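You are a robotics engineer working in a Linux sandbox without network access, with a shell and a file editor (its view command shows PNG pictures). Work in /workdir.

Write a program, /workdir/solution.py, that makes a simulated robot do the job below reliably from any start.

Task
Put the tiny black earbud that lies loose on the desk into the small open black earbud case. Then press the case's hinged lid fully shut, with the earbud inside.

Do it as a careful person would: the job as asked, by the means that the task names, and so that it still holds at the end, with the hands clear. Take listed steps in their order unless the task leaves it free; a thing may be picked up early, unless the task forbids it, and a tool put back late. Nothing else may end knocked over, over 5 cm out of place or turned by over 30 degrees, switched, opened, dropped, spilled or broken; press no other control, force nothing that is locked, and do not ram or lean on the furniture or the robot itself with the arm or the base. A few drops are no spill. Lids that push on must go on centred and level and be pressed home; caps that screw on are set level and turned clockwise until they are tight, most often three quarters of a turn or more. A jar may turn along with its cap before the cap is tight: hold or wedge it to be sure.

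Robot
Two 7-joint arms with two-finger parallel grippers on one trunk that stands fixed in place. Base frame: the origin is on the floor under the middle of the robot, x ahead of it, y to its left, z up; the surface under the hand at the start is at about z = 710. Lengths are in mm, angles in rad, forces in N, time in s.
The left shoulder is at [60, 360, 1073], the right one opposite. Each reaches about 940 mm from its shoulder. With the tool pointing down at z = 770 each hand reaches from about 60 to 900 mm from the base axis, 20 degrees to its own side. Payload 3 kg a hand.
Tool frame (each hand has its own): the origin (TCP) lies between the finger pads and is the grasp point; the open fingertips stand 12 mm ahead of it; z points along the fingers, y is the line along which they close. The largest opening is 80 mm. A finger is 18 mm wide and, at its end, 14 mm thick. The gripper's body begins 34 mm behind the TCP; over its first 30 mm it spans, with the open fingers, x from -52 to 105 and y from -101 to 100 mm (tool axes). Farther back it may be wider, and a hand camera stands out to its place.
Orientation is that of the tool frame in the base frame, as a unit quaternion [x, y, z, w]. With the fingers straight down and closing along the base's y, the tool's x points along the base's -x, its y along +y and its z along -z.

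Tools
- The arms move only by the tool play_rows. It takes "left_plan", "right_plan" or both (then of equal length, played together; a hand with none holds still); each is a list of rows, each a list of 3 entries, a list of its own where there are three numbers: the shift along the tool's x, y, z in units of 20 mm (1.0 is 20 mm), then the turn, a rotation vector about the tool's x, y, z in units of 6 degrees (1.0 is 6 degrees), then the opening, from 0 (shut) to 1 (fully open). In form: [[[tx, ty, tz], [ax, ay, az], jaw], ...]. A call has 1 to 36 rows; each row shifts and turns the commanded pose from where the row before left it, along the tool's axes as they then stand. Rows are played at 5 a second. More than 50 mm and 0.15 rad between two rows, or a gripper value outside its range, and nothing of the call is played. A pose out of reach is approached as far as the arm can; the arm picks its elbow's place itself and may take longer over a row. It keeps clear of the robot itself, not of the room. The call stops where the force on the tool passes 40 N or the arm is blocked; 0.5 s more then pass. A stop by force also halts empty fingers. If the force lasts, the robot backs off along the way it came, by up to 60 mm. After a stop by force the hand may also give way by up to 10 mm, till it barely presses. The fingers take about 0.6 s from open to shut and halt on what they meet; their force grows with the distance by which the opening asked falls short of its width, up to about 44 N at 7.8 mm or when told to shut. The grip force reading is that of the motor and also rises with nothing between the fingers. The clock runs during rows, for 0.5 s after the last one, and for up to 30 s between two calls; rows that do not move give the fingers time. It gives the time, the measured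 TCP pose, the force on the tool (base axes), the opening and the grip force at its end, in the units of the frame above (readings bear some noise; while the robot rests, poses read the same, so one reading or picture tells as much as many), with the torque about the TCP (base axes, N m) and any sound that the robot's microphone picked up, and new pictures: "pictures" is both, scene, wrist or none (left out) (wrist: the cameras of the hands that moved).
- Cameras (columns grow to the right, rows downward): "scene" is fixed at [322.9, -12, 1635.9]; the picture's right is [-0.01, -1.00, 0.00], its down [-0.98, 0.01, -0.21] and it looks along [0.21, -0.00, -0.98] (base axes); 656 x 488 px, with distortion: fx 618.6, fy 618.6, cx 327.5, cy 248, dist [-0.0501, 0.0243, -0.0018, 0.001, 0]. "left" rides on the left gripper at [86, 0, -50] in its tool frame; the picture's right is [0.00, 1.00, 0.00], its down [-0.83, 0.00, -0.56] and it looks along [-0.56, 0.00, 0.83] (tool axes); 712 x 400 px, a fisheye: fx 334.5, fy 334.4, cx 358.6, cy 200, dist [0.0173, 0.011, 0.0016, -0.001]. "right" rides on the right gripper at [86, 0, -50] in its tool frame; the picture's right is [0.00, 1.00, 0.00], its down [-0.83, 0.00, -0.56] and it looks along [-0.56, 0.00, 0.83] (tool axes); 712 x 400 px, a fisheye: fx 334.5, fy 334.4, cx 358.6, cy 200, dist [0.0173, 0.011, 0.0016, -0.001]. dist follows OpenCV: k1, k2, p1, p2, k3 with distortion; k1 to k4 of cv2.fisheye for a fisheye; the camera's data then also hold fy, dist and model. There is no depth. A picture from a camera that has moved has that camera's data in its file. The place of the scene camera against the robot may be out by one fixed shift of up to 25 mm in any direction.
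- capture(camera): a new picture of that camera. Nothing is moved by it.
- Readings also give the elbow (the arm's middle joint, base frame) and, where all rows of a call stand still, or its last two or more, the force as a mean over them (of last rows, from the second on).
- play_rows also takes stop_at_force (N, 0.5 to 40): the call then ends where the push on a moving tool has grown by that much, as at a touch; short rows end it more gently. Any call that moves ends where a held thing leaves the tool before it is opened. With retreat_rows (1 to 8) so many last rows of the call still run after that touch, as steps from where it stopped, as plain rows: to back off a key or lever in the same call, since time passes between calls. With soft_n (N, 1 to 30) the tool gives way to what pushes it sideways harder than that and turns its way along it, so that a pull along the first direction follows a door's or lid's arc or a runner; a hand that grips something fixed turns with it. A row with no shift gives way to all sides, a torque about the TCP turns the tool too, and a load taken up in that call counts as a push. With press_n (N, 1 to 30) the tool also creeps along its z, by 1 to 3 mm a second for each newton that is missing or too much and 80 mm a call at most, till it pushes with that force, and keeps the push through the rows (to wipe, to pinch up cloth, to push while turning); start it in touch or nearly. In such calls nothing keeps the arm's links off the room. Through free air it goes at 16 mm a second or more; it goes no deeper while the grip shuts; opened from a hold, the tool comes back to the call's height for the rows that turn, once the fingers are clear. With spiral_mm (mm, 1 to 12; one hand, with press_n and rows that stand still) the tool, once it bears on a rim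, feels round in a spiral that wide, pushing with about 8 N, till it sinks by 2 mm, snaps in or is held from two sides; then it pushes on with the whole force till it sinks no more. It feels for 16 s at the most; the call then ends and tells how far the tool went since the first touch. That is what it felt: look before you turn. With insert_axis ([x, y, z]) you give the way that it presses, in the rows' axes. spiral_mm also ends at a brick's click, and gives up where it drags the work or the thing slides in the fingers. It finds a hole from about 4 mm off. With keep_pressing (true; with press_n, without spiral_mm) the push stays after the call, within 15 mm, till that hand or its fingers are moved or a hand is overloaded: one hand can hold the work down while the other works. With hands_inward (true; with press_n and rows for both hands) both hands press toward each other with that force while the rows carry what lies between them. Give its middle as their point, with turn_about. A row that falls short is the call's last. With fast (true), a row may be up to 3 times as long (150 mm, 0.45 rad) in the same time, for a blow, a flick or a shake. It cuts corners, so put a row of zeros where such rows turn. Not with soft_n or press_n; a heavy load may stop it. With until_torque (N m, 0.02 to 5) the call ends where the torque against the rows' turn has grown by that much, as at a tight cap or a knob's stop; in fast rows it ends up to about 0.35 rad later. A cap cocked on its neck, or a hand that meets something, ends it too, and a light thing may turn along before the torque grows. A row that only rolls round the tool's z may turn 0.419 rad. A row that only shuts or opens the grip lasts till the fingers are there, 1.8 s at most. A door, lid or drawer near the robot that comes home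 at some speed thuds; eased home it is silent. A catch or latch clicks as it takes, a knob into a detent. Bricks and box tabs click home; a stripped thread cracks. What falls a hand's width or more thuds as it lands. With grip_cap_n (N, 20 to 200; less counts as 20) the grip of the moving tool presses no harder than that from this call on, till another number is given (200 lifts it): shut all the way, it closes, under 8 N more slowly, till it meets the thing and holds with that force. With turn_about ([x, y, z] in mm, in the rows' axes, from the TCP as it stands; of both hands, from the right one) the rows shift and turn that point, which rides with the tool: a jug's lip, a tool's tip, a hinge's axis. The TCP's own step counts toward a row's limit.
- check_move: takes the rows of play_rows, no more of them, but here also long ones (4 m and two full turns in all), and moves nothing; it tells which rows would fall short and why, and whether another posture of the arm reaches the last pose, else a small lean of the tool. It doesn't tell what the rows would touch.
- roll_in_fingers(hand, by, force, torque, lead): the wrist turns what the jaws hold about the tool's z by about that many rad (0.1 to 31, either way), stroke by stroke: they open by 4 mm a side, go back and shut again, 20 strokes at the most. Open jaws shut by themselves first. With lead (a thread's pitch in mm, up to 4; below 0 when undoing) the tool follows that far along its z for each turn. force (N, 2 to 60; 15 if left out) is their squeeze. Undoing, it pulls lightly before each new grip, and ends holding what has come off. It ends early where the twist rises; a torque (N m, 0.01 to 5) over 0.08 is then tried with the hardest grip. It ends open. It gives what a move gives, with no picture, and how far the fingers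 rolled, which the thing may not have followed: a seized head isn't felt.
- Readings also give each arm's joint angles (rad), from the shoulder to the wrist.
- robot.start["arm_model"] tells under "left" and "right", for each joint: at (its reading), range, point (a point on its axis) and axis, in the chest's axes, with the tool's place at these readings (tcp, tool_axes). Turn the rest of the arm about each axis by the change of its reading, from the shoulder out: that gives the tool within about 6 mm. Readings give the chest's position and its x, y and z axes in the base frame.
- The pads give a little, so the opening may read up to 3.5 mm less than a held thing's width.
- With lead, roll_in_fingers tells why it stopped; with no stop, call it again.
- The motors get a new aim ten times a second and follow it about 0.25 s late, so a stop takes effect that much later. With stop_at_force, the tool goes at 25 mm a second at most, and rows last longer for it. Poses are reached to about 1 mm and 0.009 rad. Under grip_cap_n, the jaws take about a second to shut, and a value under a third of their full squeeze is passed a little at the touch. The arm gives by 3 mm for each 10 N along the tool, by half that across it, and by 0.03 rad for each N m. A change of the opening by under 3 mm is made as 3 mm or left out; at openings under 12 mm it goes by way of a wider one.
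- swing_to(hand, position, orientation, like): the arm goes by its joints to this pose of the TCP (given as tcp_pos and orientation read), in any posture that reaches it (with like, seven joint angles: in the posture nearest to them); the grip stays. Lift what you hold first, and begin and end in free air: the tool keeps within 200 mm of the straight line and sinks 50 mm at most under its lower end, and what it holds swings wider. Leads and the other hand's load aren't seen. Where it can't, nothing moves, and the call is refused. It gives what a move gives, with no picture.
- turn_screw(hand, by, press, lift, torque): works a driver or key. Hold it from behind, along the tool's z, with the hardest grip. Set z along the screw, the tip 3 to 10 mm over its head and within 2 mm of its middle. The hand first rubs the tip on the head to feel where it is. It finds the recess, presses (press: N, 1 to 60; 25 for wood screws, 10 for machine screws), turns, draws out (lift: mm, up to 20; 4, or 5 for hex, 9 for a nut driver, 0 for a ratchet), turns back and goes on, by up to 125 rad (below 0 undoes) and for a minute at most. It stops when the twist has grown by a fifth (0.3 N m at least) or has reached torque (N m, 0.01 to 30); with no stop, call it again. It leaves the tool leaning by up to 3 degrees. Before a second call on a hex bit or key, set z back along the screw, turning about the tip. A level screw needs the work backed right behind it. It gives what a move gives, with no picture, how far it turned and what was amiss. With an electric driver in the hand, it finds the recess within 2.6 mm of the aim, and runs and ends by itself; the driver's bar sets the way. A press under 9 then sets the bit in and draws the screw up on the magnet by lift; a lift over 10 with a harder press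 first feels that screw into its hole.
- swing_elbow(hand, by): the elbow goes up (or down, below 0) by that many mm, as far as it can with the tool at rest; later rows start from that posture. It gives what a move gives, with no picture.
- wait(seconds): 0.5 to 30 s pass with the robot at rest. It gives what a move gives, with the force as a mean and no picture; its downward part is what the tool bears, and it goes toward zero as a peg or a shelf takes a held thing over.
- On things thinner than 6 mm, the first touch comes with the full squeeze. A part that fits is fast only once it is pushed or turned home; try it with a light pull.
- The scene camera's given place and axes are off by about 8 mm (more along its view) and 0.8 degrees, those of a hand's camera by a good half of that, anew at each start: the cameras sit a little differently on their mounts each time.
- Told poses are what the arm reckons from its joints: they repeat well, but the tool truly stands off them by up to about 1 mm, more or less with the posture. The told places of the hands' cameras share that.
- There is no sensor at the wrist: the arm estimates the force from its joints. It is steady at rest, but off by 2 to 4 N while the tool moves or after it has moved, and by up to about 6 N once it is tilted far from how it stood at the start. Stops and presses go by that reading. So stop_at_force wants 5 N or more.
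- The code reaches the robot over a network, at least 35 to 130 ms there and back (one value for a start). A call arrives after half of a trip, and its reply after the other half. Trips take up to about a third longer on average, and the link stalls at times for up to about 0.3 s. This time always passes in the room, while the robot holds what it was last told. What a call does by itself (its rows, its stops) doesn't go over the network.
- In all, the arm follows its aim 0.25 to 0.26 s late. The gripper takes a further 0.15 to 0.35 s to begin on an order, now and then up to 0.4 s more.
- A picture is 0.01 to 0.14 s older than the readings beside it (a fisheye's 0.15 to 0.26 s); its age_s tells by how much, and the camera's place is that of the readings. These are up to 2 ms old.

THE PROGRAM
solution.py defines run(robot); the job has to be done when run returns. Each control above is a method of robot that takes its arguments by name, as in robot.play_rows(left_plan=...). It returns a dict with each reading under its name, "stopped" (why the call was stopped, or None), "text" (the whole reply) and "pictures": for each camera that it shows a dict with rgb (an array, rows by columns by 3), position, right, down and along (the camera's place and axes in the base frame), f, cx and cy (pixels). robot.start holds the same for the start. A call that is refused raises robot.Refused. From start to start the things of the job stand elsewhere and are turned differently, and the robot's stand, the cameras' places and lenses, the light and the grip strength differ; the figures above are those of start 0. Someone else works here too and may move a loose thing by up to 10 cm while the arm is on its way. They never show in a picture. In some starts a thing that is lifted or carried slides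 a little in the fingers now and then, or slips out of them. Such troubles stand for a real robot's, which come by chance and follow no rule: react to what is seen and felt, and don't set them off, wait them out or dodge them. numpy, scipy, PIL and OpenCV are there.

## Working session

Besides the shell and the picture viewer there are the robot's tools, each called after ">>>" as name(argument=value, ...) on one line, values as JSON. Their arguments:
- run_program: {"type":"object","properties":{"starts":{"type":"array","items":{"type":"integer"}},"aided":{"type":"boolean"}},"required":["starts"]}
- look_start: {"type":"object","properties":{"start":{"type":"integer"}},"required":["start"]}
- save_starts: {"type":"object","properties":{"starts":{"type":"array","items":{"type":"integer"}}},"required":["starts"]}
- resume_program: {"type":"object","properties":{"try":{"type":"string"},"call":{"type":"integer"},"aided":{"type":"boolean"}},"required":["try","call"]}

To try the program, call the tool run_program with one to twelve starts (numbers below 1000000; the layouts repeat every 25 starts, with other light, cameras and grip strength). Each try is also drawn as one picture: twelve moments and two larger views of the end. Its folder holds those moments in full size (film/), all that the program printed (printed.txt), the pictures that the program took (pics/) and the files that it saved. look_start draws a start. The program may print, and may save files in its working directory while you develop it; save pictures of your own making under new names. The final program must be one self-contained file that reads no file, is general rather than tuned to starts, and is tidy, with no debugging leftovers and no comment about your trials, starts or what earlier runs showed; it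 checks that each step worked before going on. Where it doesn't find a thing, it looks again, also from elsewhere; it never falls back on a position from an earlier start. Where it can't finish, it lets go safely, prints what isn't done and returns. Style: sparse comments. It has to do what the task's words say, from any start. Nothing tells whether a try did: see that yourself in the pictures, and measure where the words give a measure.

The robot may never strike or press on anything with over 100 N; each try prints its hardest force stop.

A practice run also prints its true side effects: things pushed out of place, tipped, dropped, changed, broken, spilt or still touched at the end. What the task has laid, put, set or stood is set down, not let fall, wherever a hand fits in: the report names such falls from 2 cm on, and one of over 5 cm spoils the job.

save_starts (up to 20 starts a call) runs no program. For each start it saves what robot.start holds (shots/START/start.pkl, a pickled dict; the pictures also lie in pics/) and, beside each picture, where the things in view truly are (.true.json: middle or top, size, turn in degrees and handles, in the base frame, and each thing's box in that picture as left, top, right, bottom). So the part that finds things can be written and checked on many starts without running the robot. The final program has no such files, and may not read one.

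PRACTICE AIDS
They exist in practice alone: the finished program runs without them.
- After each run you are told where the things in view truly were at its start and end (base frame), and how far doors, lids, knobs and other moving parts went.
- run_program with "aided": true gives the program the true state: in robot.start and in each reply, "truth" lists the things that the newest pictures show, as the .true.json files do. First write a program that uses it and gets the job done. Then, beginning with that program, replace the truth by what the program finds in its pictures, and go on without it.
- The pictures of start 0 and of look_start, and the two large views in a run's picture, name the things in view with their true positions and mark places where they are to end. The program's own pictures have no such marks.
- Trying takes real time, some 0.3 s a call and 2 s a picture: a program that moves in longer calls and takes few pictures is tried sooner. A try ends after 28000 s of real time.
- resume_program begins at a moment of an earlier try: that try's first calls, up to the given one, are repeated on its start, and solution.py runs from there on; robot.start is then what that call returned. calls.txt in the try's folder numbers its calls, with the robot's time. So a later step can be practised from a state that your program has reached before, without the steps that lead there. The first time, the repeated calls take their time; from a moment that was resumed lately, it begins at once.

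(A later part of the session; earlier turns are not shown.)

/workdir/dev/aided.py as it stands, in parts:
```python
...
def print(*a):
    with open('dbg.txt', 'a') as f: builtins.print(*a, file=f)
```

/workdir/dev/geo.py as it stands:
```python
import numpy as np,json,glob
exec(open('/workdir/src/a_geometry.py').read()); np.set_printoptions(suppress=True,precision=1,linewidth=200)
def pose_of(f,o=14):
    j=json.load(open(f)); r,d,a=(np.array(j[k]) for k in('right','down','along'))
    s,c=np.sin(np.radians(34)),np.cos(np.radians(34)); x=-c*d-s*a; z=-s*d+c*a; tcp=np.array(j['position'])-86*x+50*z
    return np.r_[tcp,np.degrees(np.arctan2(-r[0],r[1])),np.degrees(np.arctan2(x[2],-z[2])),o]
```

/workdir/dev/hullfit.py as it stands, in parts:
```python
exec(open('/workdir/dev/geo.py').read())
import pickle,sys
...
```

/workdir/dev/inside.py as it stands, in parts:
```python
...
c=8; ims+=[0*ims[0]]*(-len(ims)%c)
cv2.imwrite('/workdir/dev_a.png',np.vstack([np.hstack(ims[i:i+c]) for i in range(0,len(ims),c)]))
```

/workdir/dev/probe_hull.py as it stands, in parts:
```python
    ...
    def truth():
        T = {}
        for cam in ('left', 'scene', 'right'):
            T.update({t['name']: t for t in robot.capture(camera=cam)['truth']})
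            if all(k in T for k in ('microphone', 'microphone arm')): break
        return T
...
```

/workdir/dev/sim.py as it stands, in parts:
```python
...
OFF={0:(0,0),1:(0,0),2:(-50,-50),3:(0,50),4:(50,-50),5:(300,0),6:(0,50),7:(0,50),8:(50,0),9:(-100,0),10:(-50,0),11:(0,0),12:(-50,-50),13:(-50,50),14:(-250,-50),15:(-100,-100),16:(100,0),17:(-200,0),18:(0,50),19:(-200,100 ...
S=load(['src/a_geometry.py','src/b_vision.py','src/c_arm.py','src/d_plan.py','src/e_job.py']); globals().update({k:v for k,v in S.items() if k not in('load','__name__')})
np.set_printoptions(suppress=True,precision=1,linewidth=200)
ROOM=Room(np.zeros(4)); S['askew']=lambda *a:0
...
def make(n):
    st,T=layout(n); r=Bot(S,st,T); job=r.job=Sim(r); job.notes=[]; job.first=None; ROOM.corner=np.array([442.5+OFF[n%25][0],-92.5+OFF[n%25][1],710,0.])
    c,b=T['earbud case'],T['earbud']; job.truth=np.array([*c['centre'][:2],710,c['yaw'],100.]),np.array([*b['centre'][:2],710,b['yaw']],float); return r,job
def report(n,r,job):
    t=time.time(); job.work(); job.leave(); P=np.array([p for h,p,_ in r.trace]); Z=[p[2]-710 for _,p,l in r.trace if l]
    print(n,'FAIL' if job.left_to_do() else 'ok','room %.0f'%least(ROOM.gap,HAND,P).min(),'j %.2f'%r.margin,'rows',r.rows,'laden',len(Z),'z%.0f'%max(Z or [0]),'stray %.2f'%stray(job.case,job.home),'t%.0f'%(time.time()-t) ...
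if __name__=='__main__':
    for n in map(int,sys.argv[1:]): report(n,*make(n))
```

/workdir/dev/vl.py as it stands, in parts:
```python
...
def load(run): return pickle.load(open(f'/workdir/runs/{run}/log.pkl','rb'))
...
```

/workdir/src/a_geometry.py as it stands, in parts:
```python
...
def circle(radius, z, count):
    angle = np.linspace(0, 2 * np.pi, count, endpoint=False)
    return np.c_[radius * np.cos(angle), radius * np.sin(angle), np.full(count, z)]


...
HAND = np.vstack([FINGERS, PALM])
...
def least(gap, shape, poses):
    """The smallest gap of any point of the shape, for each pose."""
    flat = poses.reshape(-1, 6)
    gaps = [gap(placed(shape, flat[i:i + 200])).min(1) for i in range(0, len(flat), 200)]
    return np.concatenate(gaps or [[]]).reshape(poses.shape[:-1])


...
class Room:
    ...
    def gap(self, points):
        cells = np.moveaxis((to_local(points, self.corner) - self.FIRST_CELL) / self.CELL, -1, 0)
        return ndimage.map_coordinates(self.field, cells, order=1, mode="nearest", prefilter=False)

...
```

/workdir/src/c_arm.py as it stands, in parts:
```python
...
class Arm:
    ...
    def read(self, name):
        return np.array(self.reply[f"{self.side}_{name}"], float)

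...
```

```bash
cd /workdir; export OMP_NUM_THREADS=1; diff <(sed -n 1,275p solution_final_v2.py) src/a_geometry.py | head -60; cat dev/fake.py | head -40; ls runs | tail -12; cat dev/probe_hull.py
```

```text
166a167
> WRIST_BULGE = np.array([(x * (1 + (y + 26) / 210), y, z) for x, y, z in box_points([-42, -91, -158], [42, -26, -110], 22)])
168c169
<     box_points([-21, -102, -118], [21, 102, -34], 17),
---
>     box_points([-22, -103, -118], [22, 102, -34], 17),
171c172
<     box_points([-22, -92, -160], [22, -45, -118], 24),
---
>     WRIST_BULGE,
174c175
<     *(circle(45, z, 14) for z in range(-112, -300, -22))]), 0)
---
>     *(circle(46, z, 14) for z in range(-110, -300, -22))]), 0)
221,222c222
<             rod_gap(p, mic + 75 * axis, mic + 63 * axis, 21, 28),
<             rod_gap(p, mic + 63 * axis, mic - 65 * axis, 28),
---
>             rod_gap(p, mic + 77 * axis, mic - 65 * axis, 28),
272,275d271
< 
< # ---------------------------------------------------------------- what things look like
< 
< def slab(half, corner, levels):
"""Kinematic stand-in for the robot, to test planning offline."""
import itertools, sys, pickle, json, time, numpy as np
from scipy.spatial.transform import Rotation as Rot
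def load(parts):
    ns = {'__name__': 'sol'}
    exec(compile(''.join(open('/workdir/' + p).read() for p in parts), 'sol', 'exec'), ns)
    return ns
def layout(s):
    T = {}
    for c in ['left', 'right', 'scene']:
        for t in json.load(open(f'/workdir/shots/{s}/pics/000_{c}.true.json'))['things']: T[t['name']] = t
    if 'microphone' not in T:
        o = {9: (-100, 0)}.get(s % 25)
        if o: T['microphone'] = dict(name='microphone', centre=np.array([564 + o[0], 124 + o[1], 860]))
    return pickle.load(open(f'/workdir/shots/{s}/start.pkl', 'rb')), T
class Fake:
    class Refused(Exception): pass
    def __init__(s, S, start, T):
        s.start = dict(start, truth=list(T.values())); s.T = T; s.S = S; s.state = dict(start); s.arms = {h: S['Arm'](s, h) for h in ('left', 'right')}
        s.pose = {h: s.arms[h].measured() for h in s.arms}; s.held = None; s.rows = 0; s.trace = []; s.margin = 9
    def reply(s): return dict(s.state, text='', stopped=None, truth=list(s.T.values()), pictures={c: None for c in ('left', 'right', 'scene')})
    def wait(s, seconds): return s.reply()
    def capture(s, camera): return s.reply()
    def play_rows(s, left_plan=None, right_plan=None, **kw):
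        h = 'left' if left_plan else 'right'; a = s.arms[h]; p, R = s.pose[h]; q = np.array([s.state[h + '_joint angles']], float)
        for t, w, jaw in left_plan or right_plan:
            assert np.linalg.norm(t) * 20 <= 50 and np.radians(np.linalg.norm(w) * 6) <= .15, (t, w)
            s.rows += 1; p0, R0 = p, R
            p = p + R @ t * 20; R = R @ Rot.from_rotvec(np.array(w) * 6, degrees=True).as_matrix()
            for _ in range(3):
                tcp, ax, P, A = a.chain(q); J = np.concatenate([np.cross(A, tcp - P) / 1000, A], -1)[:, 0].T
                q = q + np.linalg.pinv(J) @ np.r_[(p - tcp[0]) / 1000, Rot.from_matrix(R @ ax[0].T).as_rotvec()]
            s.margin = min(s.margin, np.minimum(q - a.limits[:, 0], a.limits[:, 1] - q).min())
            c, e = s.T['earbud case'], s.T['earbud']; width = jaw * 80
            if jaw > 0: s.held = None
            elif 'grip_cap_n' in kw and s.held is None and s.T['earbud case lid']['now'] > 2:
                s.held = e; e['centre'] = np.array(e['centre']) - R[:, 1] * ((np.array(e['centre']) - p) @ R[:, 1])
            if s.held is not None:
                t = s.held; t['centre'] = p + R @ R0.T @ (t['centre'] - p0); t['yaw'] += np.degrees(Rot.from_matrix(R @ R0.T).as_rotvec()[2]); width = 17
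            s.state[h + '_width'] = width
031_start218
031_start219
031_start220
031_start221
031_start222
031_start223
032_start215
032_start216
033_start216
034_start24
035_start24
036_start49


# ---- dev: bring hand parts to a small model gap from the microphone and see whether it moves
import pickle
GAP, TRIALS = 2.0, 90
def run(robot):
    rng = np.random.default_rng(int(robot.start['left_tcp_pos'][0]))
    job = Job(robot)
    for arm in job.arms: arm.move(arm.home, step=35); arm.calibrated = True
    def truth():
        T = {}
        for cam in ('left', 'scene', 'right'):
            T.update({t['name']: t for t in robot.capture(camera=cam)['truth']})
            if all(k in T for k in ('microphone', 'microphone arm')): break
        return T
    T = {t['name']: t for t in robot.start['truth']}; off = np.round((np.array(T['microphone']['centre']) - [564, 124, 860]) / 50) * 50
    corner = np.array([442.5 + off[0], -92.5 + off[1], 710, 0])
    c, b = T['earbud case'], T['earbud']
    job.case, job.bud = np.array([*c['centre'][:2], 710, c['yaw'], 100.]), np.array([*b['centre'][:2], 710, b['yaw']], float)
    MIC0, AXIS0, state = Room.MIC.copy(), Room.MIC_AXIS.copy(), {}
    def update(T):
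        new = dict(state, **{k: T[k]['now'] for k in ('microphone', 'microphone forearm', 'microphone arm') if k in T})
        if new == state: return False
        state.update(new); P = np.array([MIC0, MIC0 + AXIS0]) + [442.5, -92.5, 710]
        for k, pivot, axis in (('microphone', (615, 217, 888), (-.92, .4, 0)), ('microphone forearm', (690, 259, 825), (0, 0, 1)), ('microphone arm', (475, 232, 800), (0, 0, 1))):
            P = Rotation.from_rotvec(unit(np.array(axis, float)) * state.get(k, 0), degrees=True).apply(P - pivot) + pivot
        Room.MIC, Room.MIC_AXIS = P[0] - [442.5, -92.5, 710], P[1] - P[0]; job.room = Room(corner); return True
    update(T)
    DENSE = HAND
    def mic_gap(p):
        p, m, a = to_local(p, corner), Room.MIC, Room.MIC_AXIS
        return np.minimum(rod_gap(p, m + 75 * a, m + 63 * a, 21, 28), rod_gap(p, m + 63 * a, m - 65 * a, 28))
    def grad(p): return unit(np.stack([mic_gap(p + e) - mic_gap(p - e) for e in np.eye(3)], -1))
    def contact(poses):
        P = placed(DENSE, poses); g = mic_gap(P); i = g.argmin(1); r = np.arange(len(poses)); return P[r, i], g[r, i], grad(P[r, i])
    done, out = np.zeros((0, 3)), []
    for trial in range(TRIALS):
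        n = 2500; poses = np.c_[corner[:2] + rng.uniform([0, 40], [190, 230], (n, 2)), rng.uniform(730, 830, n), rng.uniform(-180, 180, n), rng.uniform(-48, 48, n), np.full(n, 40.)]
        poses = poses[contact(poses)[1] > -6]
        for _ in range(4):
            p, g, nrm = contact(poses); poses = shifted(poses, nrm * (GAP - g)[:, None])
        p, g, nrm = contact(poses); pl = job.planner(); gaps = pl.gaps(poses)
        ok = (np.abs(g - GAP) < .3) & (gaps[:, 1] > 12) & (gaps[:, 0] > GAP - 2) & (poses[:, 2] < 860)
        poses, p, nrm = poses[ok], p[ok], nrm[ok]
        tool = np.einsum('nij,ni->nj', tool_axes(poses), p - GAP * nrm - poses[:, :3]); tn = np.einsum('nij,ni->nj', tool_axes(poses), -nrm)
        far = np.linalg.norm(tool[:, None] - done, axis=-1).min(1, initial=60)
        cost = (60 - far) * 3 + 200 * (tool[:, 2] < -230) + 200 * (tool[:, 2] > -30) - 45 * (np.abs(tool[:, 0]) > 30) * (tool[:, 2] > -108)
        strokes = np.stack([shifted(poses, nrm * 24), poses], 1)
        keep = least(job.room.gap, HAND, strokes[:, 0]) > 17; keep &= np.linalg.norm(tool, axis=1) > 0
        top = np.flatnonzero(keep)[np.argsort(cost[keep])[:150]]
        try:
            entry = job.go(pl.rank(strokes[top], cost[top], tight=0.01))
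            if not entry: continue
            hover, goal = entry[1]; k = np.linalg.norm(poses[:, :3] - goal[:3], axis=1).argmin()
            job.arm.move(goal, step=4, hold=2); f = job.arm.read('ft_force'); real = job.arm.read('tcp_pos')
            job.arm.move(hover, step=8)
        except Retry as e:
            print('retry', e); job.arm.resync(); continue
        T = truth(); c = T.get('earbud case')
        if c and np.linalg.norm(c['centre'][:2] - job.case[:2]) + abs(wrap(c['yaw'] - job.case[3])) > 1.5: print('CASE', trial, goal.round(0), c['centre'], c['yaw']); job.case[:4] = [*c['centre'][:2], 710, c['yaw']]
        moved = update(T); done = np.vstack([done, tool[k]]); at = np.r_[real, goal[3:]]
        out.append(dict(pose=at, mic=Room.MIC.copy(), axis=Room.MIC_AXIS.copy(), corner=corner, moved=moved, tool=tool[k], normal=tn[k]))
        if moved: print(trial, 'tool', tool[k].round(0), 'n', tn[k].round(1), 'excess %.1f' % contact(at[None])[1][0], 'f %.0f' % np.linalg.norm(f), list(state.values()))
        pickle.dump(out, open('hull.pkl', 'wb'))
        if np.linalg.norm(Room.MIC - MIC0) > 45: break
    print(len(out), 'trials'); job.park()
```

```bash
cd /workdir/dev; export OMP_NUM_THREADS=1; cat > xold.py <<'E'
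import sys
src=open('/workdir/dev/sim.py').read().replace("load(['src/a_geometry.py','src/b_vision.py','src/c_arm.py','src/d_plan.py','src/e_job.py'])","load(['solution_final_v2.py'])").replace("if __name__=='__main__'","if 0")
exec(src)
N=load(['src/a_geometry.py']); R2=N['Room'](np.zeros(4))
for n in map(int,sys.argv[1:]):
    r,job=make(n); R2.corner=ROOM.corner; print('case',(job.truth[0][:2]-OFF[n]).round(),job.truth[0][3],'bud',(job.truth[1][:2]-OFF[n]).round(),job.truth[1][3]); report(n,r,job)
    P=np.array([p for h,p,_ in r.trace]); pts=N['placed'](N['HAND'],P); g=R2.gap(pts); m=g.min(1)
    i=0
    while i<len(m):
        if m[i]<12:
            j=i
            while j<len(m) and m[j]<12: j+=1
            k=i+m[i:j].argmin(); a=g[k].argmin()
            print('  row',k,'pose',P[k]-np.r_[OFF[n],0,0,0,0],'gap %.1f'%m[k],'old %.1f'%least(ROOM.gap,HAND,P[k:k+1])[0],'tool pt',N['HAND'][a],'world',pts[k,a]-np.r_[OFF[n],0]); i=j
        else: i+=1
E
(python xold.py 7 5 > /tmp/a.txt 2>&1 &); python xold.py 20 8 11; sleep 5; cat /tmp/a.txt
```

```text
case [498.  77.] 175.0 bud [456.   2.] 159.0
20 ok room 13 j 0.25 rows 332 laden 31 z80 stray 0.43 t32 draw[p18 r23 30mm] grip[p-24 r59 o46 d3] put[p-24 r13 fall18 tilt0] shut[p-24 r22] shut[p-36 r22]
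  row 160 pose [479.   42.  790.   80.5 -23.4  15. ] gap 10.5 old 16.0 tool pt [-53. -17. -47.   0.] world [500.8  68.7 854.2]
  row 170 pose [480.7  59.9 747.   84.6 -24.   15. ] gap 5.5 old 13.8 tool pt [ -33.3  -69.3 -110.     0. ] world [548.4  39.2 861.1]
case [545.  70.] 139.0 bud [646.  -9.] -33.0
8 ok room 15 j 0.27 rows 392 laden 35 z54 stray 0.70 t83 draw[p-30 r16 90mm] grip[p12 r25 o46 d-3] put[p12 r22 fall14 tilt0] shut[p0 r22] shut[p-18 r24] put[p-24 r15]
  row 77 pose [525.   25.1 738.8 139.  -30.   80. ] gap 10.8 old 16.3 tool pt [ -42.  -26. -110.    0.] world [556.2  32.5 855. ]
  row 154 pose [ 542.9   -9.7  742.6 -144.5   12.    15. ] gap 8.5 old 22.3 tool pt [  33.3  -69.3 -110.     0. ] world [510.5  52.4 857.1]
  row 335 pose [578.9  32.1 735.5 139.  -24.   35. ] gap 9.7 old 15.5 tool pt [-53.    0.  -72.3   0. ] world [564.6  44.6 823.2]
case [525. 127.] -171.0 bud [605. -28.] -177.0
11 ok room 14 j 0.21 rows 474 laden 65 z50 stray 0.70 t65 draw[p-42 r18 135mm] grip[p36 r24 o46 d3] put[p36 r26 fall11 tilt0] shut[p0 r22] shut[p0 r29] put[p-24 r18]
  row 201 pose [489.3 -68.6 756.  118.5  20.4  15. ] gap 8.8 old 15.2 tool pt [ -22. -103. -118.    0.] world [550.3  34.9 858.9]
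  row 209 pose [447.8 -25.6 753.5 137.3  30.2  15. ] gap 9.4 old 17.6 tool pt [  22.  -103.   -84.4    0. ] world [500.5  65.9 837.5]
case [608. -45.] -132.0 bud [683.  65.] -28.0
7 ok room 10 j 0.29 rows 297 laden 27 z46 stray 0.00 t26 grip[p-6 r10 o80 d-32] put[p0 r31 fall1 tilt6] shut[p0 r35] shut[p0 r44]
  row 88 pose [659.6  51.5 724.3 120.   -6.   80. ] gap -0.7 old 9.9 tool pt [  37.7  -47.7 -158.     0. ] world [727.9  28.6 877.5]
  row 146 pose [ 611.   -58.3  813.7 -145.8   16.5   55.3] gap 10.9 old 18.9 tool pt [  22. -103.  -34.    0.] world [562.6  33.4 852.6]
case [546.  -5.] 106.0 bud [522.  67.] -27.0
5 ok room 8 j 0.28 rows 452 laden 35 z79 stray 0.00 t22 gripL[p-30 r8 o80 d-3] putL[p-36 r21 fall26 tilt-6] shut[p-30 r25] shut[p-36 r29]
  row 149 pose [495.5  51.1 741.3 -30.  -30.   80. ] gap 4.2 old 9.5 tool pt [-53.  17. -85.   0.] world [507.   64.1 841.4]
  row 201 pose [539.2  -5.4 774.4  17.4 -34.7  20. ] gap 9.2 old 15.1 tool pt [-22.   70.5 -34.    0. ] world [516.9  61.4 814.9]
```

```bash
cd /workdir; python - <<'E'
import json,glob
for s in (7,0,5):
  for c in ('left','right','scene'):
    for t in json.load(open(f'shots/{s}/pics/000_{c}.true.json'))['things']:
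        if 'tumbler' in t['name'] or 'earbud'==t['name']: print(s,c,t)
E
ls -d runs/*start7 runs/*start207 runs/*start32 runs/*start107 runs/*start132 2>/dev/null; ls runs/030_start207; cat runs/030_start207/printed.txt; grep -il tumbler runs/030_start207/* 
```

```text
7 left {'name': 'earbud', 'centre': [683.0, 115.0, 716.0], 'size': [18.0, 15.0, 12.0], 'yaw': -28.0, 'tilt': 0, 'foot_top_z': [710.0, 722.0]}
7 right {'name': 'earbud', 'centre': [683.0, 115.0, 716.0], 'size': [18.0, 15.0, 12.0], 'yaw': -28.0, 'tilt': 0, 'foot_top_z': [710.0, 722.0], 'box': [558, 227, 571, 242]}
7 scene {'name': 'earbud', 'centre': [683.0, 115.0, 716.0], 'size': [18.0, 15.0, 12.0], 'yaw': -28.0, 'tilt': 0, 'foot_top_z': [710.0, 722.0], 'box': [458, 240, 473, 253]}
0 left {'name': 'earbud', 'centre': [641.0, -9.0, 716.0], 'size': [18.0, 15.0, 12.0], 'yaw': -13.0, 'tilt': 0, 'foot_top_z': [710.0, 722.0]}
0 right {'name': 'earbud', 'centre': [641.0, -9.0, 716.0], 'size': [18.0, 15.0, 12.0], 'yaw': -13.0, 'tilt': 0, 'foot_top_z': [710.0, 722.0], 'box': [560, 174, 573, 190]}
0 scene {'name': 'earbud', 'centre': [641.0, -9.0, 716.0], 'size': [18.0, 15.0, 12.0], 'yaw': -13.0, 'tilt': 0, 'foot_top_z': [710.0, 722.0], 'box': [316, 169, 327, 183]}
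5 left {'name': 'earbud', 'centre': [822.0, 67.0, 716.0], 'size': [18.0, 15.0, 12.0], 'yaw': -27.0, 'tilt': 0, 'foot_top_z': [710.0, 722.0]}
5 right {'name': 'earbud', 'centre': [822.0, 67.0, 716.0], 'size': [18.0, 15.0, 12.0], 'yaw': -27.0, 'tilt': 0, 'foot_top_z': [710.0, 722.0], 'box': [524, 204, 536, 218]}
5 scene {'name': 'earbud', 'centre': [822.0, 67.0, 716.0], 'size': [18.0, 15.0, 12.0], 'yaw': -27.0, 'tilt': 0, 'foot_top_z': [710.0, 722.0], 'box': [399, 356, 414, 369]}
runs/016_start7
runs/018_start107
runs/020_start107
runs/023_start107
runs/025_start107
runs/030_start207
calls.txt
film
film.png
pics
printed.txt
solution.py
Done: the earbud is in the case and the lid is shut.
runs/030_start207/solution.pygrep: runs/030_start207/film: Is a directory
grep: runs/030_start207/pics: Is a directory
```

View /workdir/runs/030_start207/film.png

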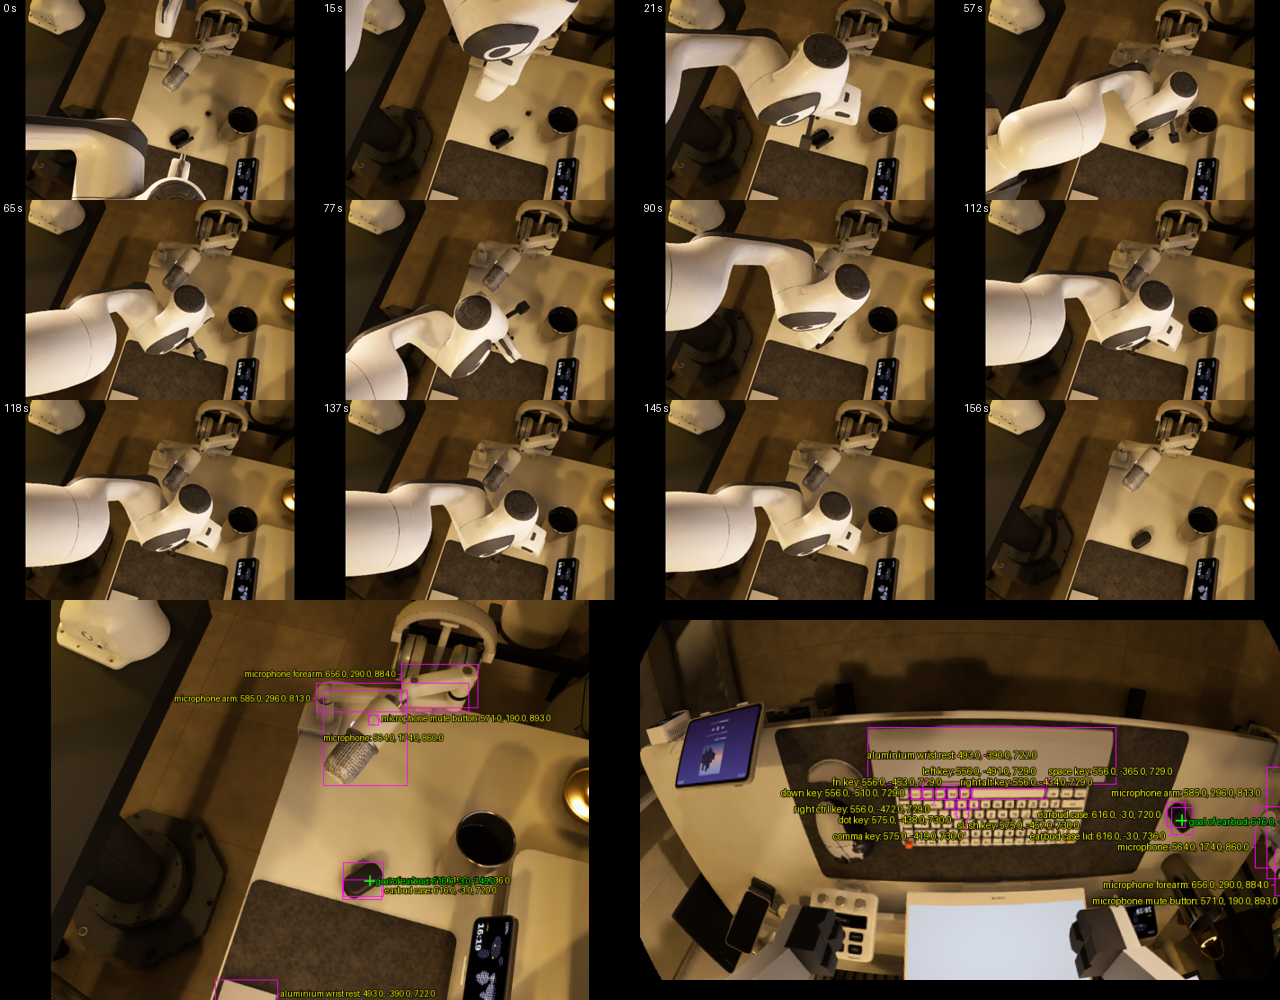

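```bash
cd /workdir; sed -n 1,140p src/b_vision.py; ls runs/030_start207/pics; ls runs/025_start107 | head -20
```

```text
# ---------------------------------------------------------------- what things look like

def slab(half, corner, levels):
    """The corners of a rounded box, from pairs of height and inset."""
    angle = (np.arange(4)[:, None] * 90 + np.linspace(0, 90, 7)).ravel()
    middle = np.repeat([[1, 1], [-1, 1], [-1, -1], [1, -1]], 7, 0) * (np.array(half) - corner)
    return np.vstack([np.c_[middle + (corner - inset) * heading(angle), np.full(28, z)] for z, inset in levels])


CASE_BODY = slab(CASE_HALF, CASE_CORNER, [(0, 3), (4.3, 0), (18.4, 0), (CASE_RIM, 0.5)])
CASE_LID = slab(CASE_HALF, CASE_CORNER, [(22.7, 1.5), (23.7, 0), (30.2, 0), (32.65, 3.1)])
BUD_BODY = slab([8.55, 7.05], 5.7, [(0, 1.5), (2, 0), (8, 0), (10, 1.5)])
BUD_TIP = slab([3.8, 3.8], 3.8, [(6.5, 3), (7.5, 1.1), (10.2, 0), (12.9, 1.1), (13.9, 3)]) + [6, 4.1, 0]


def case_parts(case):
    lid = (CASE_LID - HINGE) @ turn("x", max(case[4], -8)) + HINGE
    return [to_world(part, case) for part in (CASE_BODY, lid)]


def bud_parts(bud):
    return [to_world(part, bud) for part in (BUD_BODY, BUD_TIP)]


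def silhouette(parts, step, view, place):
    """The outline of a thing made of convex parts: its points, as a function of the place, and their normals."""
    offsets = [part - view.eye() for part in parts(place)]
    sight = np.vstack(offsets).mean(0)
    right = unit(np.cross(sight, view.axes[1]))
    frame = np.array([right, np.cross(unit(sight), right)])
    flats = [(part @ frame.T * (sight @ sight / np.maximum(part @ sight, 1))[:, None]) for part in offsets]
    hulls = [spatial.ConvexHull(flat) for flat in flats]
    picks, first, weights, normals = np.eye(sum(map(len, flats))), 0, [], []
    for flat, hull in zip(flats, hulls):
        a, b = hull.vertices, np.roll(hull.vertices, -1)
        sides = flat[b] - flat[a]
        marks = np.r_[0, np.cumsum(np.linalg.norm(sides, axis=1))]
        side, share = np.divmod(np.interp(np.linspace(0, marks[-1], int(min(marks[-1] / step, 200)), endpoint=False),
                                          marks, range(len(marks))), 1)
        side, share = side.astype(int), share[:, None]
        points, outward = flat[a[side]] + share * sides[side], unit(sides[side, ::-1] * [1, -1])
        bare = np.all([((points + way * outward) @ other.equations[:, :2].T + other.equations[:, 2]).max(1) > 0
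                       for other in hulls if other is not hull for way in (0.3, step, 2 * step)], 0)
        weights.append((picks[first + a[side]] * (1 - share) + picks[first + b[side]] * share)[bare])
        normals.append(outward[bare] @ frame)
        first += len(flat)
    weights = np.vstack(weights)
    return lambda moved: weights @ np.vstack(parts(moved)), np.vstack(normals)


case_outline = functools.partial(silhouette, case_parts, 2.5)
bud_outline = functools.partial(silhouette, bud_parts, 1.2)


def straight(edges):
    """Points and normals along edges given as (start, end, normal, number of points)."""
    return (np.vstack([np.linspace(a, b, count) for a, b, _, count in edges]),
            np.vstack([np.tile(normal, (count, 1)) for *_, normal, count in edges]))


MAT_EDGES = [((14, 0, MAT), (Room.MAT_DEPTH - 14, 0, MAT), (0, 1, 0), 50),
             ((0, -14, MAT), (0, -130, MAT), (-1, 0, 0), 20),
             ((Room.MAT_DEPTH, -14, MAT), (Room.MAT_DEPTH, -100, MAT), (1, 0, 0), 20)]
DESK_EDGES = [((Room.FRONT, 10, 0), (Room.FRONT, 270, 0), (1, 0, 0), 50),
              ((80, Room.LEFT, 0), (330, Room.LEFT, 0), (0, -1, 0), 15)]
PAD_EDGES = [((8.75, 9.5, -3), (8.75, 9.5, 9), (0, 1, 0), 10),
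             ((8.75, 3.5, 10.2), (8.75, 8, 10.2), (0, 0, 1), 6),
             ((-8.75, 3.5, -5.3), (-8.75, 7, -5.3), (-1, 0, 0), 4)]


def flat_outline(edges, view, corner):
    points, normals = straight(edges)
    points[:, 2] *= ((to_local(view.eye(), corner) - points) * normals).sum(1) < 0
    return functools.partial(to_world, points), normals @ turn("z", corner[3]).T


mat_outline = functools.partial(flat_outline, MAT_EDGES)
desk_outline = functools.partial(flat_outline, MAT_EDGES + DESK_EDGES)


def pad_outline(view, _=None):
    """The edges of the dark finger pads."""
    points, normals = straight(PAD_EDGES)
    points[:, 1] += view.opening / 2
    points, normals = (np.vstack([part, part * [1, -1, 1]]) @ view.tool.T for part in (points, normals))
    return lambda _=None: points + view.tcp, normals


# ---------------------------------------------------------------- a hand camera's picture

class View:
    """The mount is the camera's error against its given place: a shift and a turn in the tool frame."""

    MOUNT_PLAY = np.array([5, 5, 5, 0.4, 0.4, 0.4])

    def __init__(self, picture, tcp, tool, opening, mount, laden=False):
        self.tcp, self.tool, self.opening, self.mount, self.laden = tcp, tool, opening, mount, laden
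        self.axes = np.array([picture[name] for name in ("right", "down", "along")], float)
        self.focus, self.centre = np.array([picture["f"], picture["fy"]]), np.array([picture["cx"], picture["cy"]])
        self.lens = np.r_[np.array(picture["dist"])[::-1], 1]
        self.grey = cv2.GaussianBlur(np.asarray(picture["rgb"], np.float32)[..., :2].mean(2), (0, 0), 0.7)
        self.shades = np.log(self.grey + 6)
        self.clear = None

    def eye(self, mount=None):
        return self.tcp + self.tool @ (CAMERA + (self.mount if mount is None else mount)[:3])

    def project(self, points, mount=None):
        mount = self.mount if mount is None else mount
        axes = self.axes @ Rotation.from_rotvec(self.tool @ mount[3:], degrees=True).as_matrix().T
        rays = (points - self.eye(mount)) @ axes.T
        radius = np.hypot(rays[..., :1], rays[..., 1:2]) + 1e-9
        angle = np.minimum(np.arctan2(radius, rays[..., 2:]), 1.5)
        return self.centre + self.focus * rays[..., :2] * (angle * np.polyval(self.lens, angle ** 2) / radius)

    def mask(self, room, parts=()):
        """Leave out the pixels that show the lens's rim, the hand, the furniture or these convex parts."""
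        size = self.grey.shape[::-1]
        spread = (np.dstack(np.meshgrid(*(np.arange(2, side, 5) for side in size))) - self.centre) / self.focus
        radius, angles = np.linalg.norm(spread, axis=-1, keepdims=True) + 1e-9, np.linspace(0, 1.5, 50)
        angle = np.interp(radius, angles * np.polyval(self.lens, angles ** 2), angles)
        clear = angle[..., 0] < 1.04
        if room is not None:
            rays = np.dstack([spread / radius * np.sin(angle), np.cos(angle)]) @ self.axes
            far = (self.eye()[2] - DESK) / np.maximum(-rays[..., 2:], 0.2)
            clear &= np.all([room.gap(self.eye() + rays * far * share) > 3 for share in np.linspace(0.05, 1, 36)], 0)
        clear = cv2.resize(clear.astype(np.uint8), size, interpolation=cv2.INTER_NEAREST)
        tip = box_points([-8.75, -1.5, -4.6], [8.75, 14.3, 11], 20)
        link = np.array([(x, y + out, z) for x in (-9, 9) for y in (7, 15) for z, out in ((-4.6, 0), (-24, 16), (-40, 16))])
        hand = [(part + [0, self.opening / 2, 0]) * [1, side, 1] for part in (tip, link) for side in (1, -1)]
        hand += [box_points([-12, -9, -6], [12, 9, 15], 30)] * self.laden
        for part in [*parts, *(part @ self.tool.T + self.tcp for part in hand)]:
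            cv2.fillConvexPoly(clear, cv2.convexHull(self.project(part).astype(np.int32)), 0)
        self.clear = cv2.erode(clear, np.ones((5, 5), np.uint8), borderValue=0) > 0
        return self

    def shows(self, pixels):
        columns, rows = np.moveaxis(np.clip(pixels.round(), 0, np.array(self.grey.shape[::-1]) - 1).astype(int), -1, 0)
        return self.clear[rows, columns]
000_left.json
000_left.png
000_right.json
000_right.png
000_scene.json
000_scene.png
006_right.json
006_right.png
010_right.json
010_right.png
014_right.json
014_right.png
018_right.json
018_right.png
025_right.json
025_right.png
029_right.json
029_right.png
038_right.json
038_right.png
043_right.json
043_right.png
047_right.json
047_right.png
051_right.json
051_right.png
064_right.json
064_right.png
068_right.json
068_right.png
075_right.json
075_right.png
calls.txt
dbg.txt
film
film.png
log.pkl
moves.pkl
pics
printed.txt
solution.py
```

```bash
cd /workdir; export OMP_NUM_THREADS=1; cat > dev/tum.py <<'E'
exec(open('/workdir/dev/geo.py').read())
OFF={0:(0,0),1:(0,0),2:(-50,-50),3:(0,50),4:(50,-50),5:(300,0),6:(0,50),7:(0,50),8:(50,0),9:(-100,0),10:(-50,0),11:(0,0),12:(-50,-50),13:(-50,50),14:(-250,-50),15:(-100,-100),16:(100,0),17:(-200,0),18:(0,50),19:(-200,100),20:(0,50),21:(-200,0),22:(-50,50),23:(0,0),24:(0,-50)}
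def proj(j,P):
    R=np.array([j[k] for k in('right','down','along')]); r=(P-j['position'])@R.T; rad=np.hypot(r[:,0],r[:,1])[:,None]; a=np.arctan2(rad,r[:,2:]); k=np.r_[np.array(j['dist'])[::-1],1]
    return np.array([j['cx'],j['cy']])+np.array([j['f'],j['fy']])*r[:,:2]*a*np.polyval(k,a**2)/rad
tiles=[];cands=[]
for f in sorted(glob.glob('/workdir/runs/03[01]_start*/pics/*_right.json')):
    n=int(f.split('start')[1].split('/')[0])%25; j=json.load(open(f)); c=np.r_[761+OFF[n][0],6+OFF[n][1],0]
    rim,foot=circle(42,882,60)+c,circle(31,710,40)+c; p=proj(j,np.vstack([rim,foot]))
    if p[:,0].min()>60 and p[:,0].max()<650 and p[:,1].min()>5 and p[:,1].max()<395: cands.append((np.linalg.norm(np.array(j['position'])-c-[0,0,882]),f,p,j['position'][2]))
cands.sort(key=lambda c:c[0]); print(len(cands))
for d,f,p,z in cands[:3]+cands[10:40:5]+cands[60:120:20]:
    im=cv2.imread(f[:-4]+'png'); im=(255*(im/255)**.55).astype(np.uint8); m=(p.min(0)+p.max(0))/2; s=300/(np.ptp(p,axis=0).max()+30)
    M=np.array([[s,0,160-s*m[0]],[0,s,160-s*m[1]]]); t=cv2.warpAffine(im,M,(320,320),flags=cv2.INTER_CUBIC)
    for q in p@M[:,:2].T+M[:,2]: cv2.circle(t,tuple(q.round().astype(int)),1,(0,255,0),-1)
    cv2.putText(t,'%.0f z%.0f'%(d,z),(4,14),0,.5,(0,255,255)); tiles.append(t)
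cv2.imwrite('/workdir/dev_a.png',np.vstack([np.hstack(tiles[i:i+4]) for i in (0,4,8)]))
E
python dev/tum.py
```

```text
33Traceback (most recent call last):
  File "/workdir/dev/tum.py", line 17, in <module>
    cv2.imwrite('/workdir/dev_a.png',np.vstack([np.hstack(tiles[i:i+4]) for i in (0,4,8)]))
                                                ~~~~~~~~~^^^^^^^^^^^^^^
    return _nx.concatenate(arrs, 1, dtype=dtype, casting=casting)
           ~~~~~~~~~~~~~~~^^^^^^^^^^^^^^^^^^^^^^^^^^^^^^^^^^^^^^^
ValueError: need at least one array to concatenate
```

View /workdir/dev_a.png

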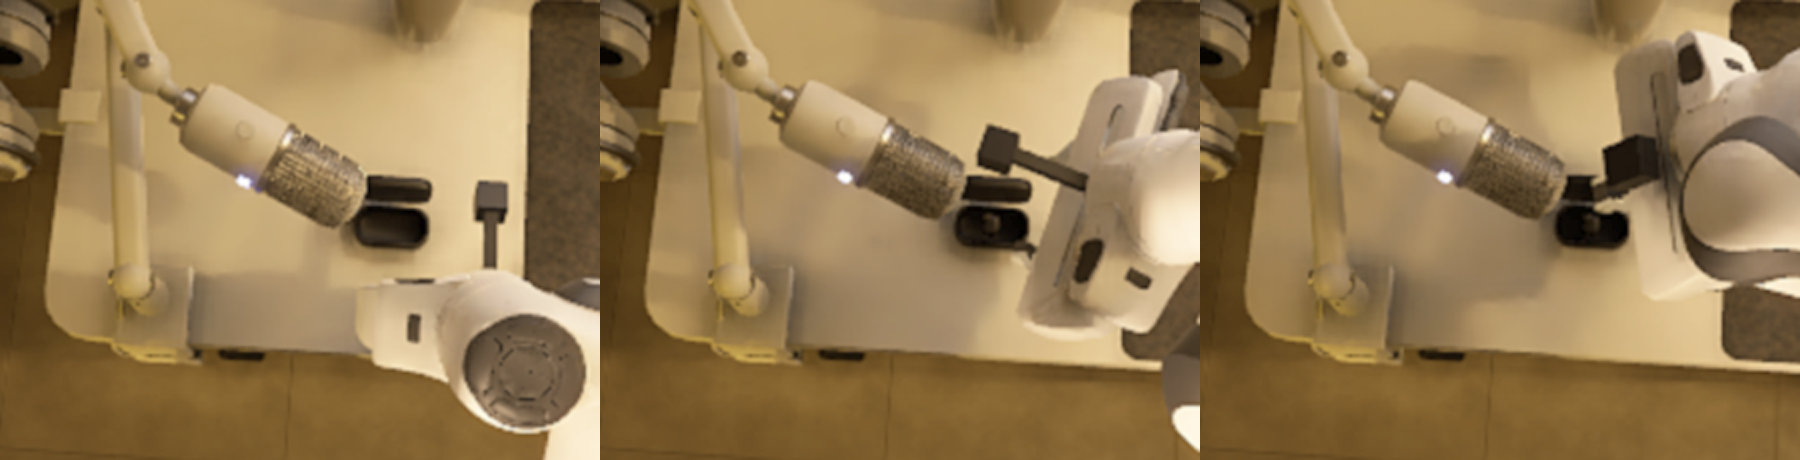

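```bash
cd /workdir; export OMP_NUM_THREADS=1; sed -i 's/cands\[:3\]+cands\[10:40:5\]+cands\[60:120:20\]/cands[:6]+cands[8:32:4]/' dev/tum.py; python dev/tum.py
```

```text
33
```

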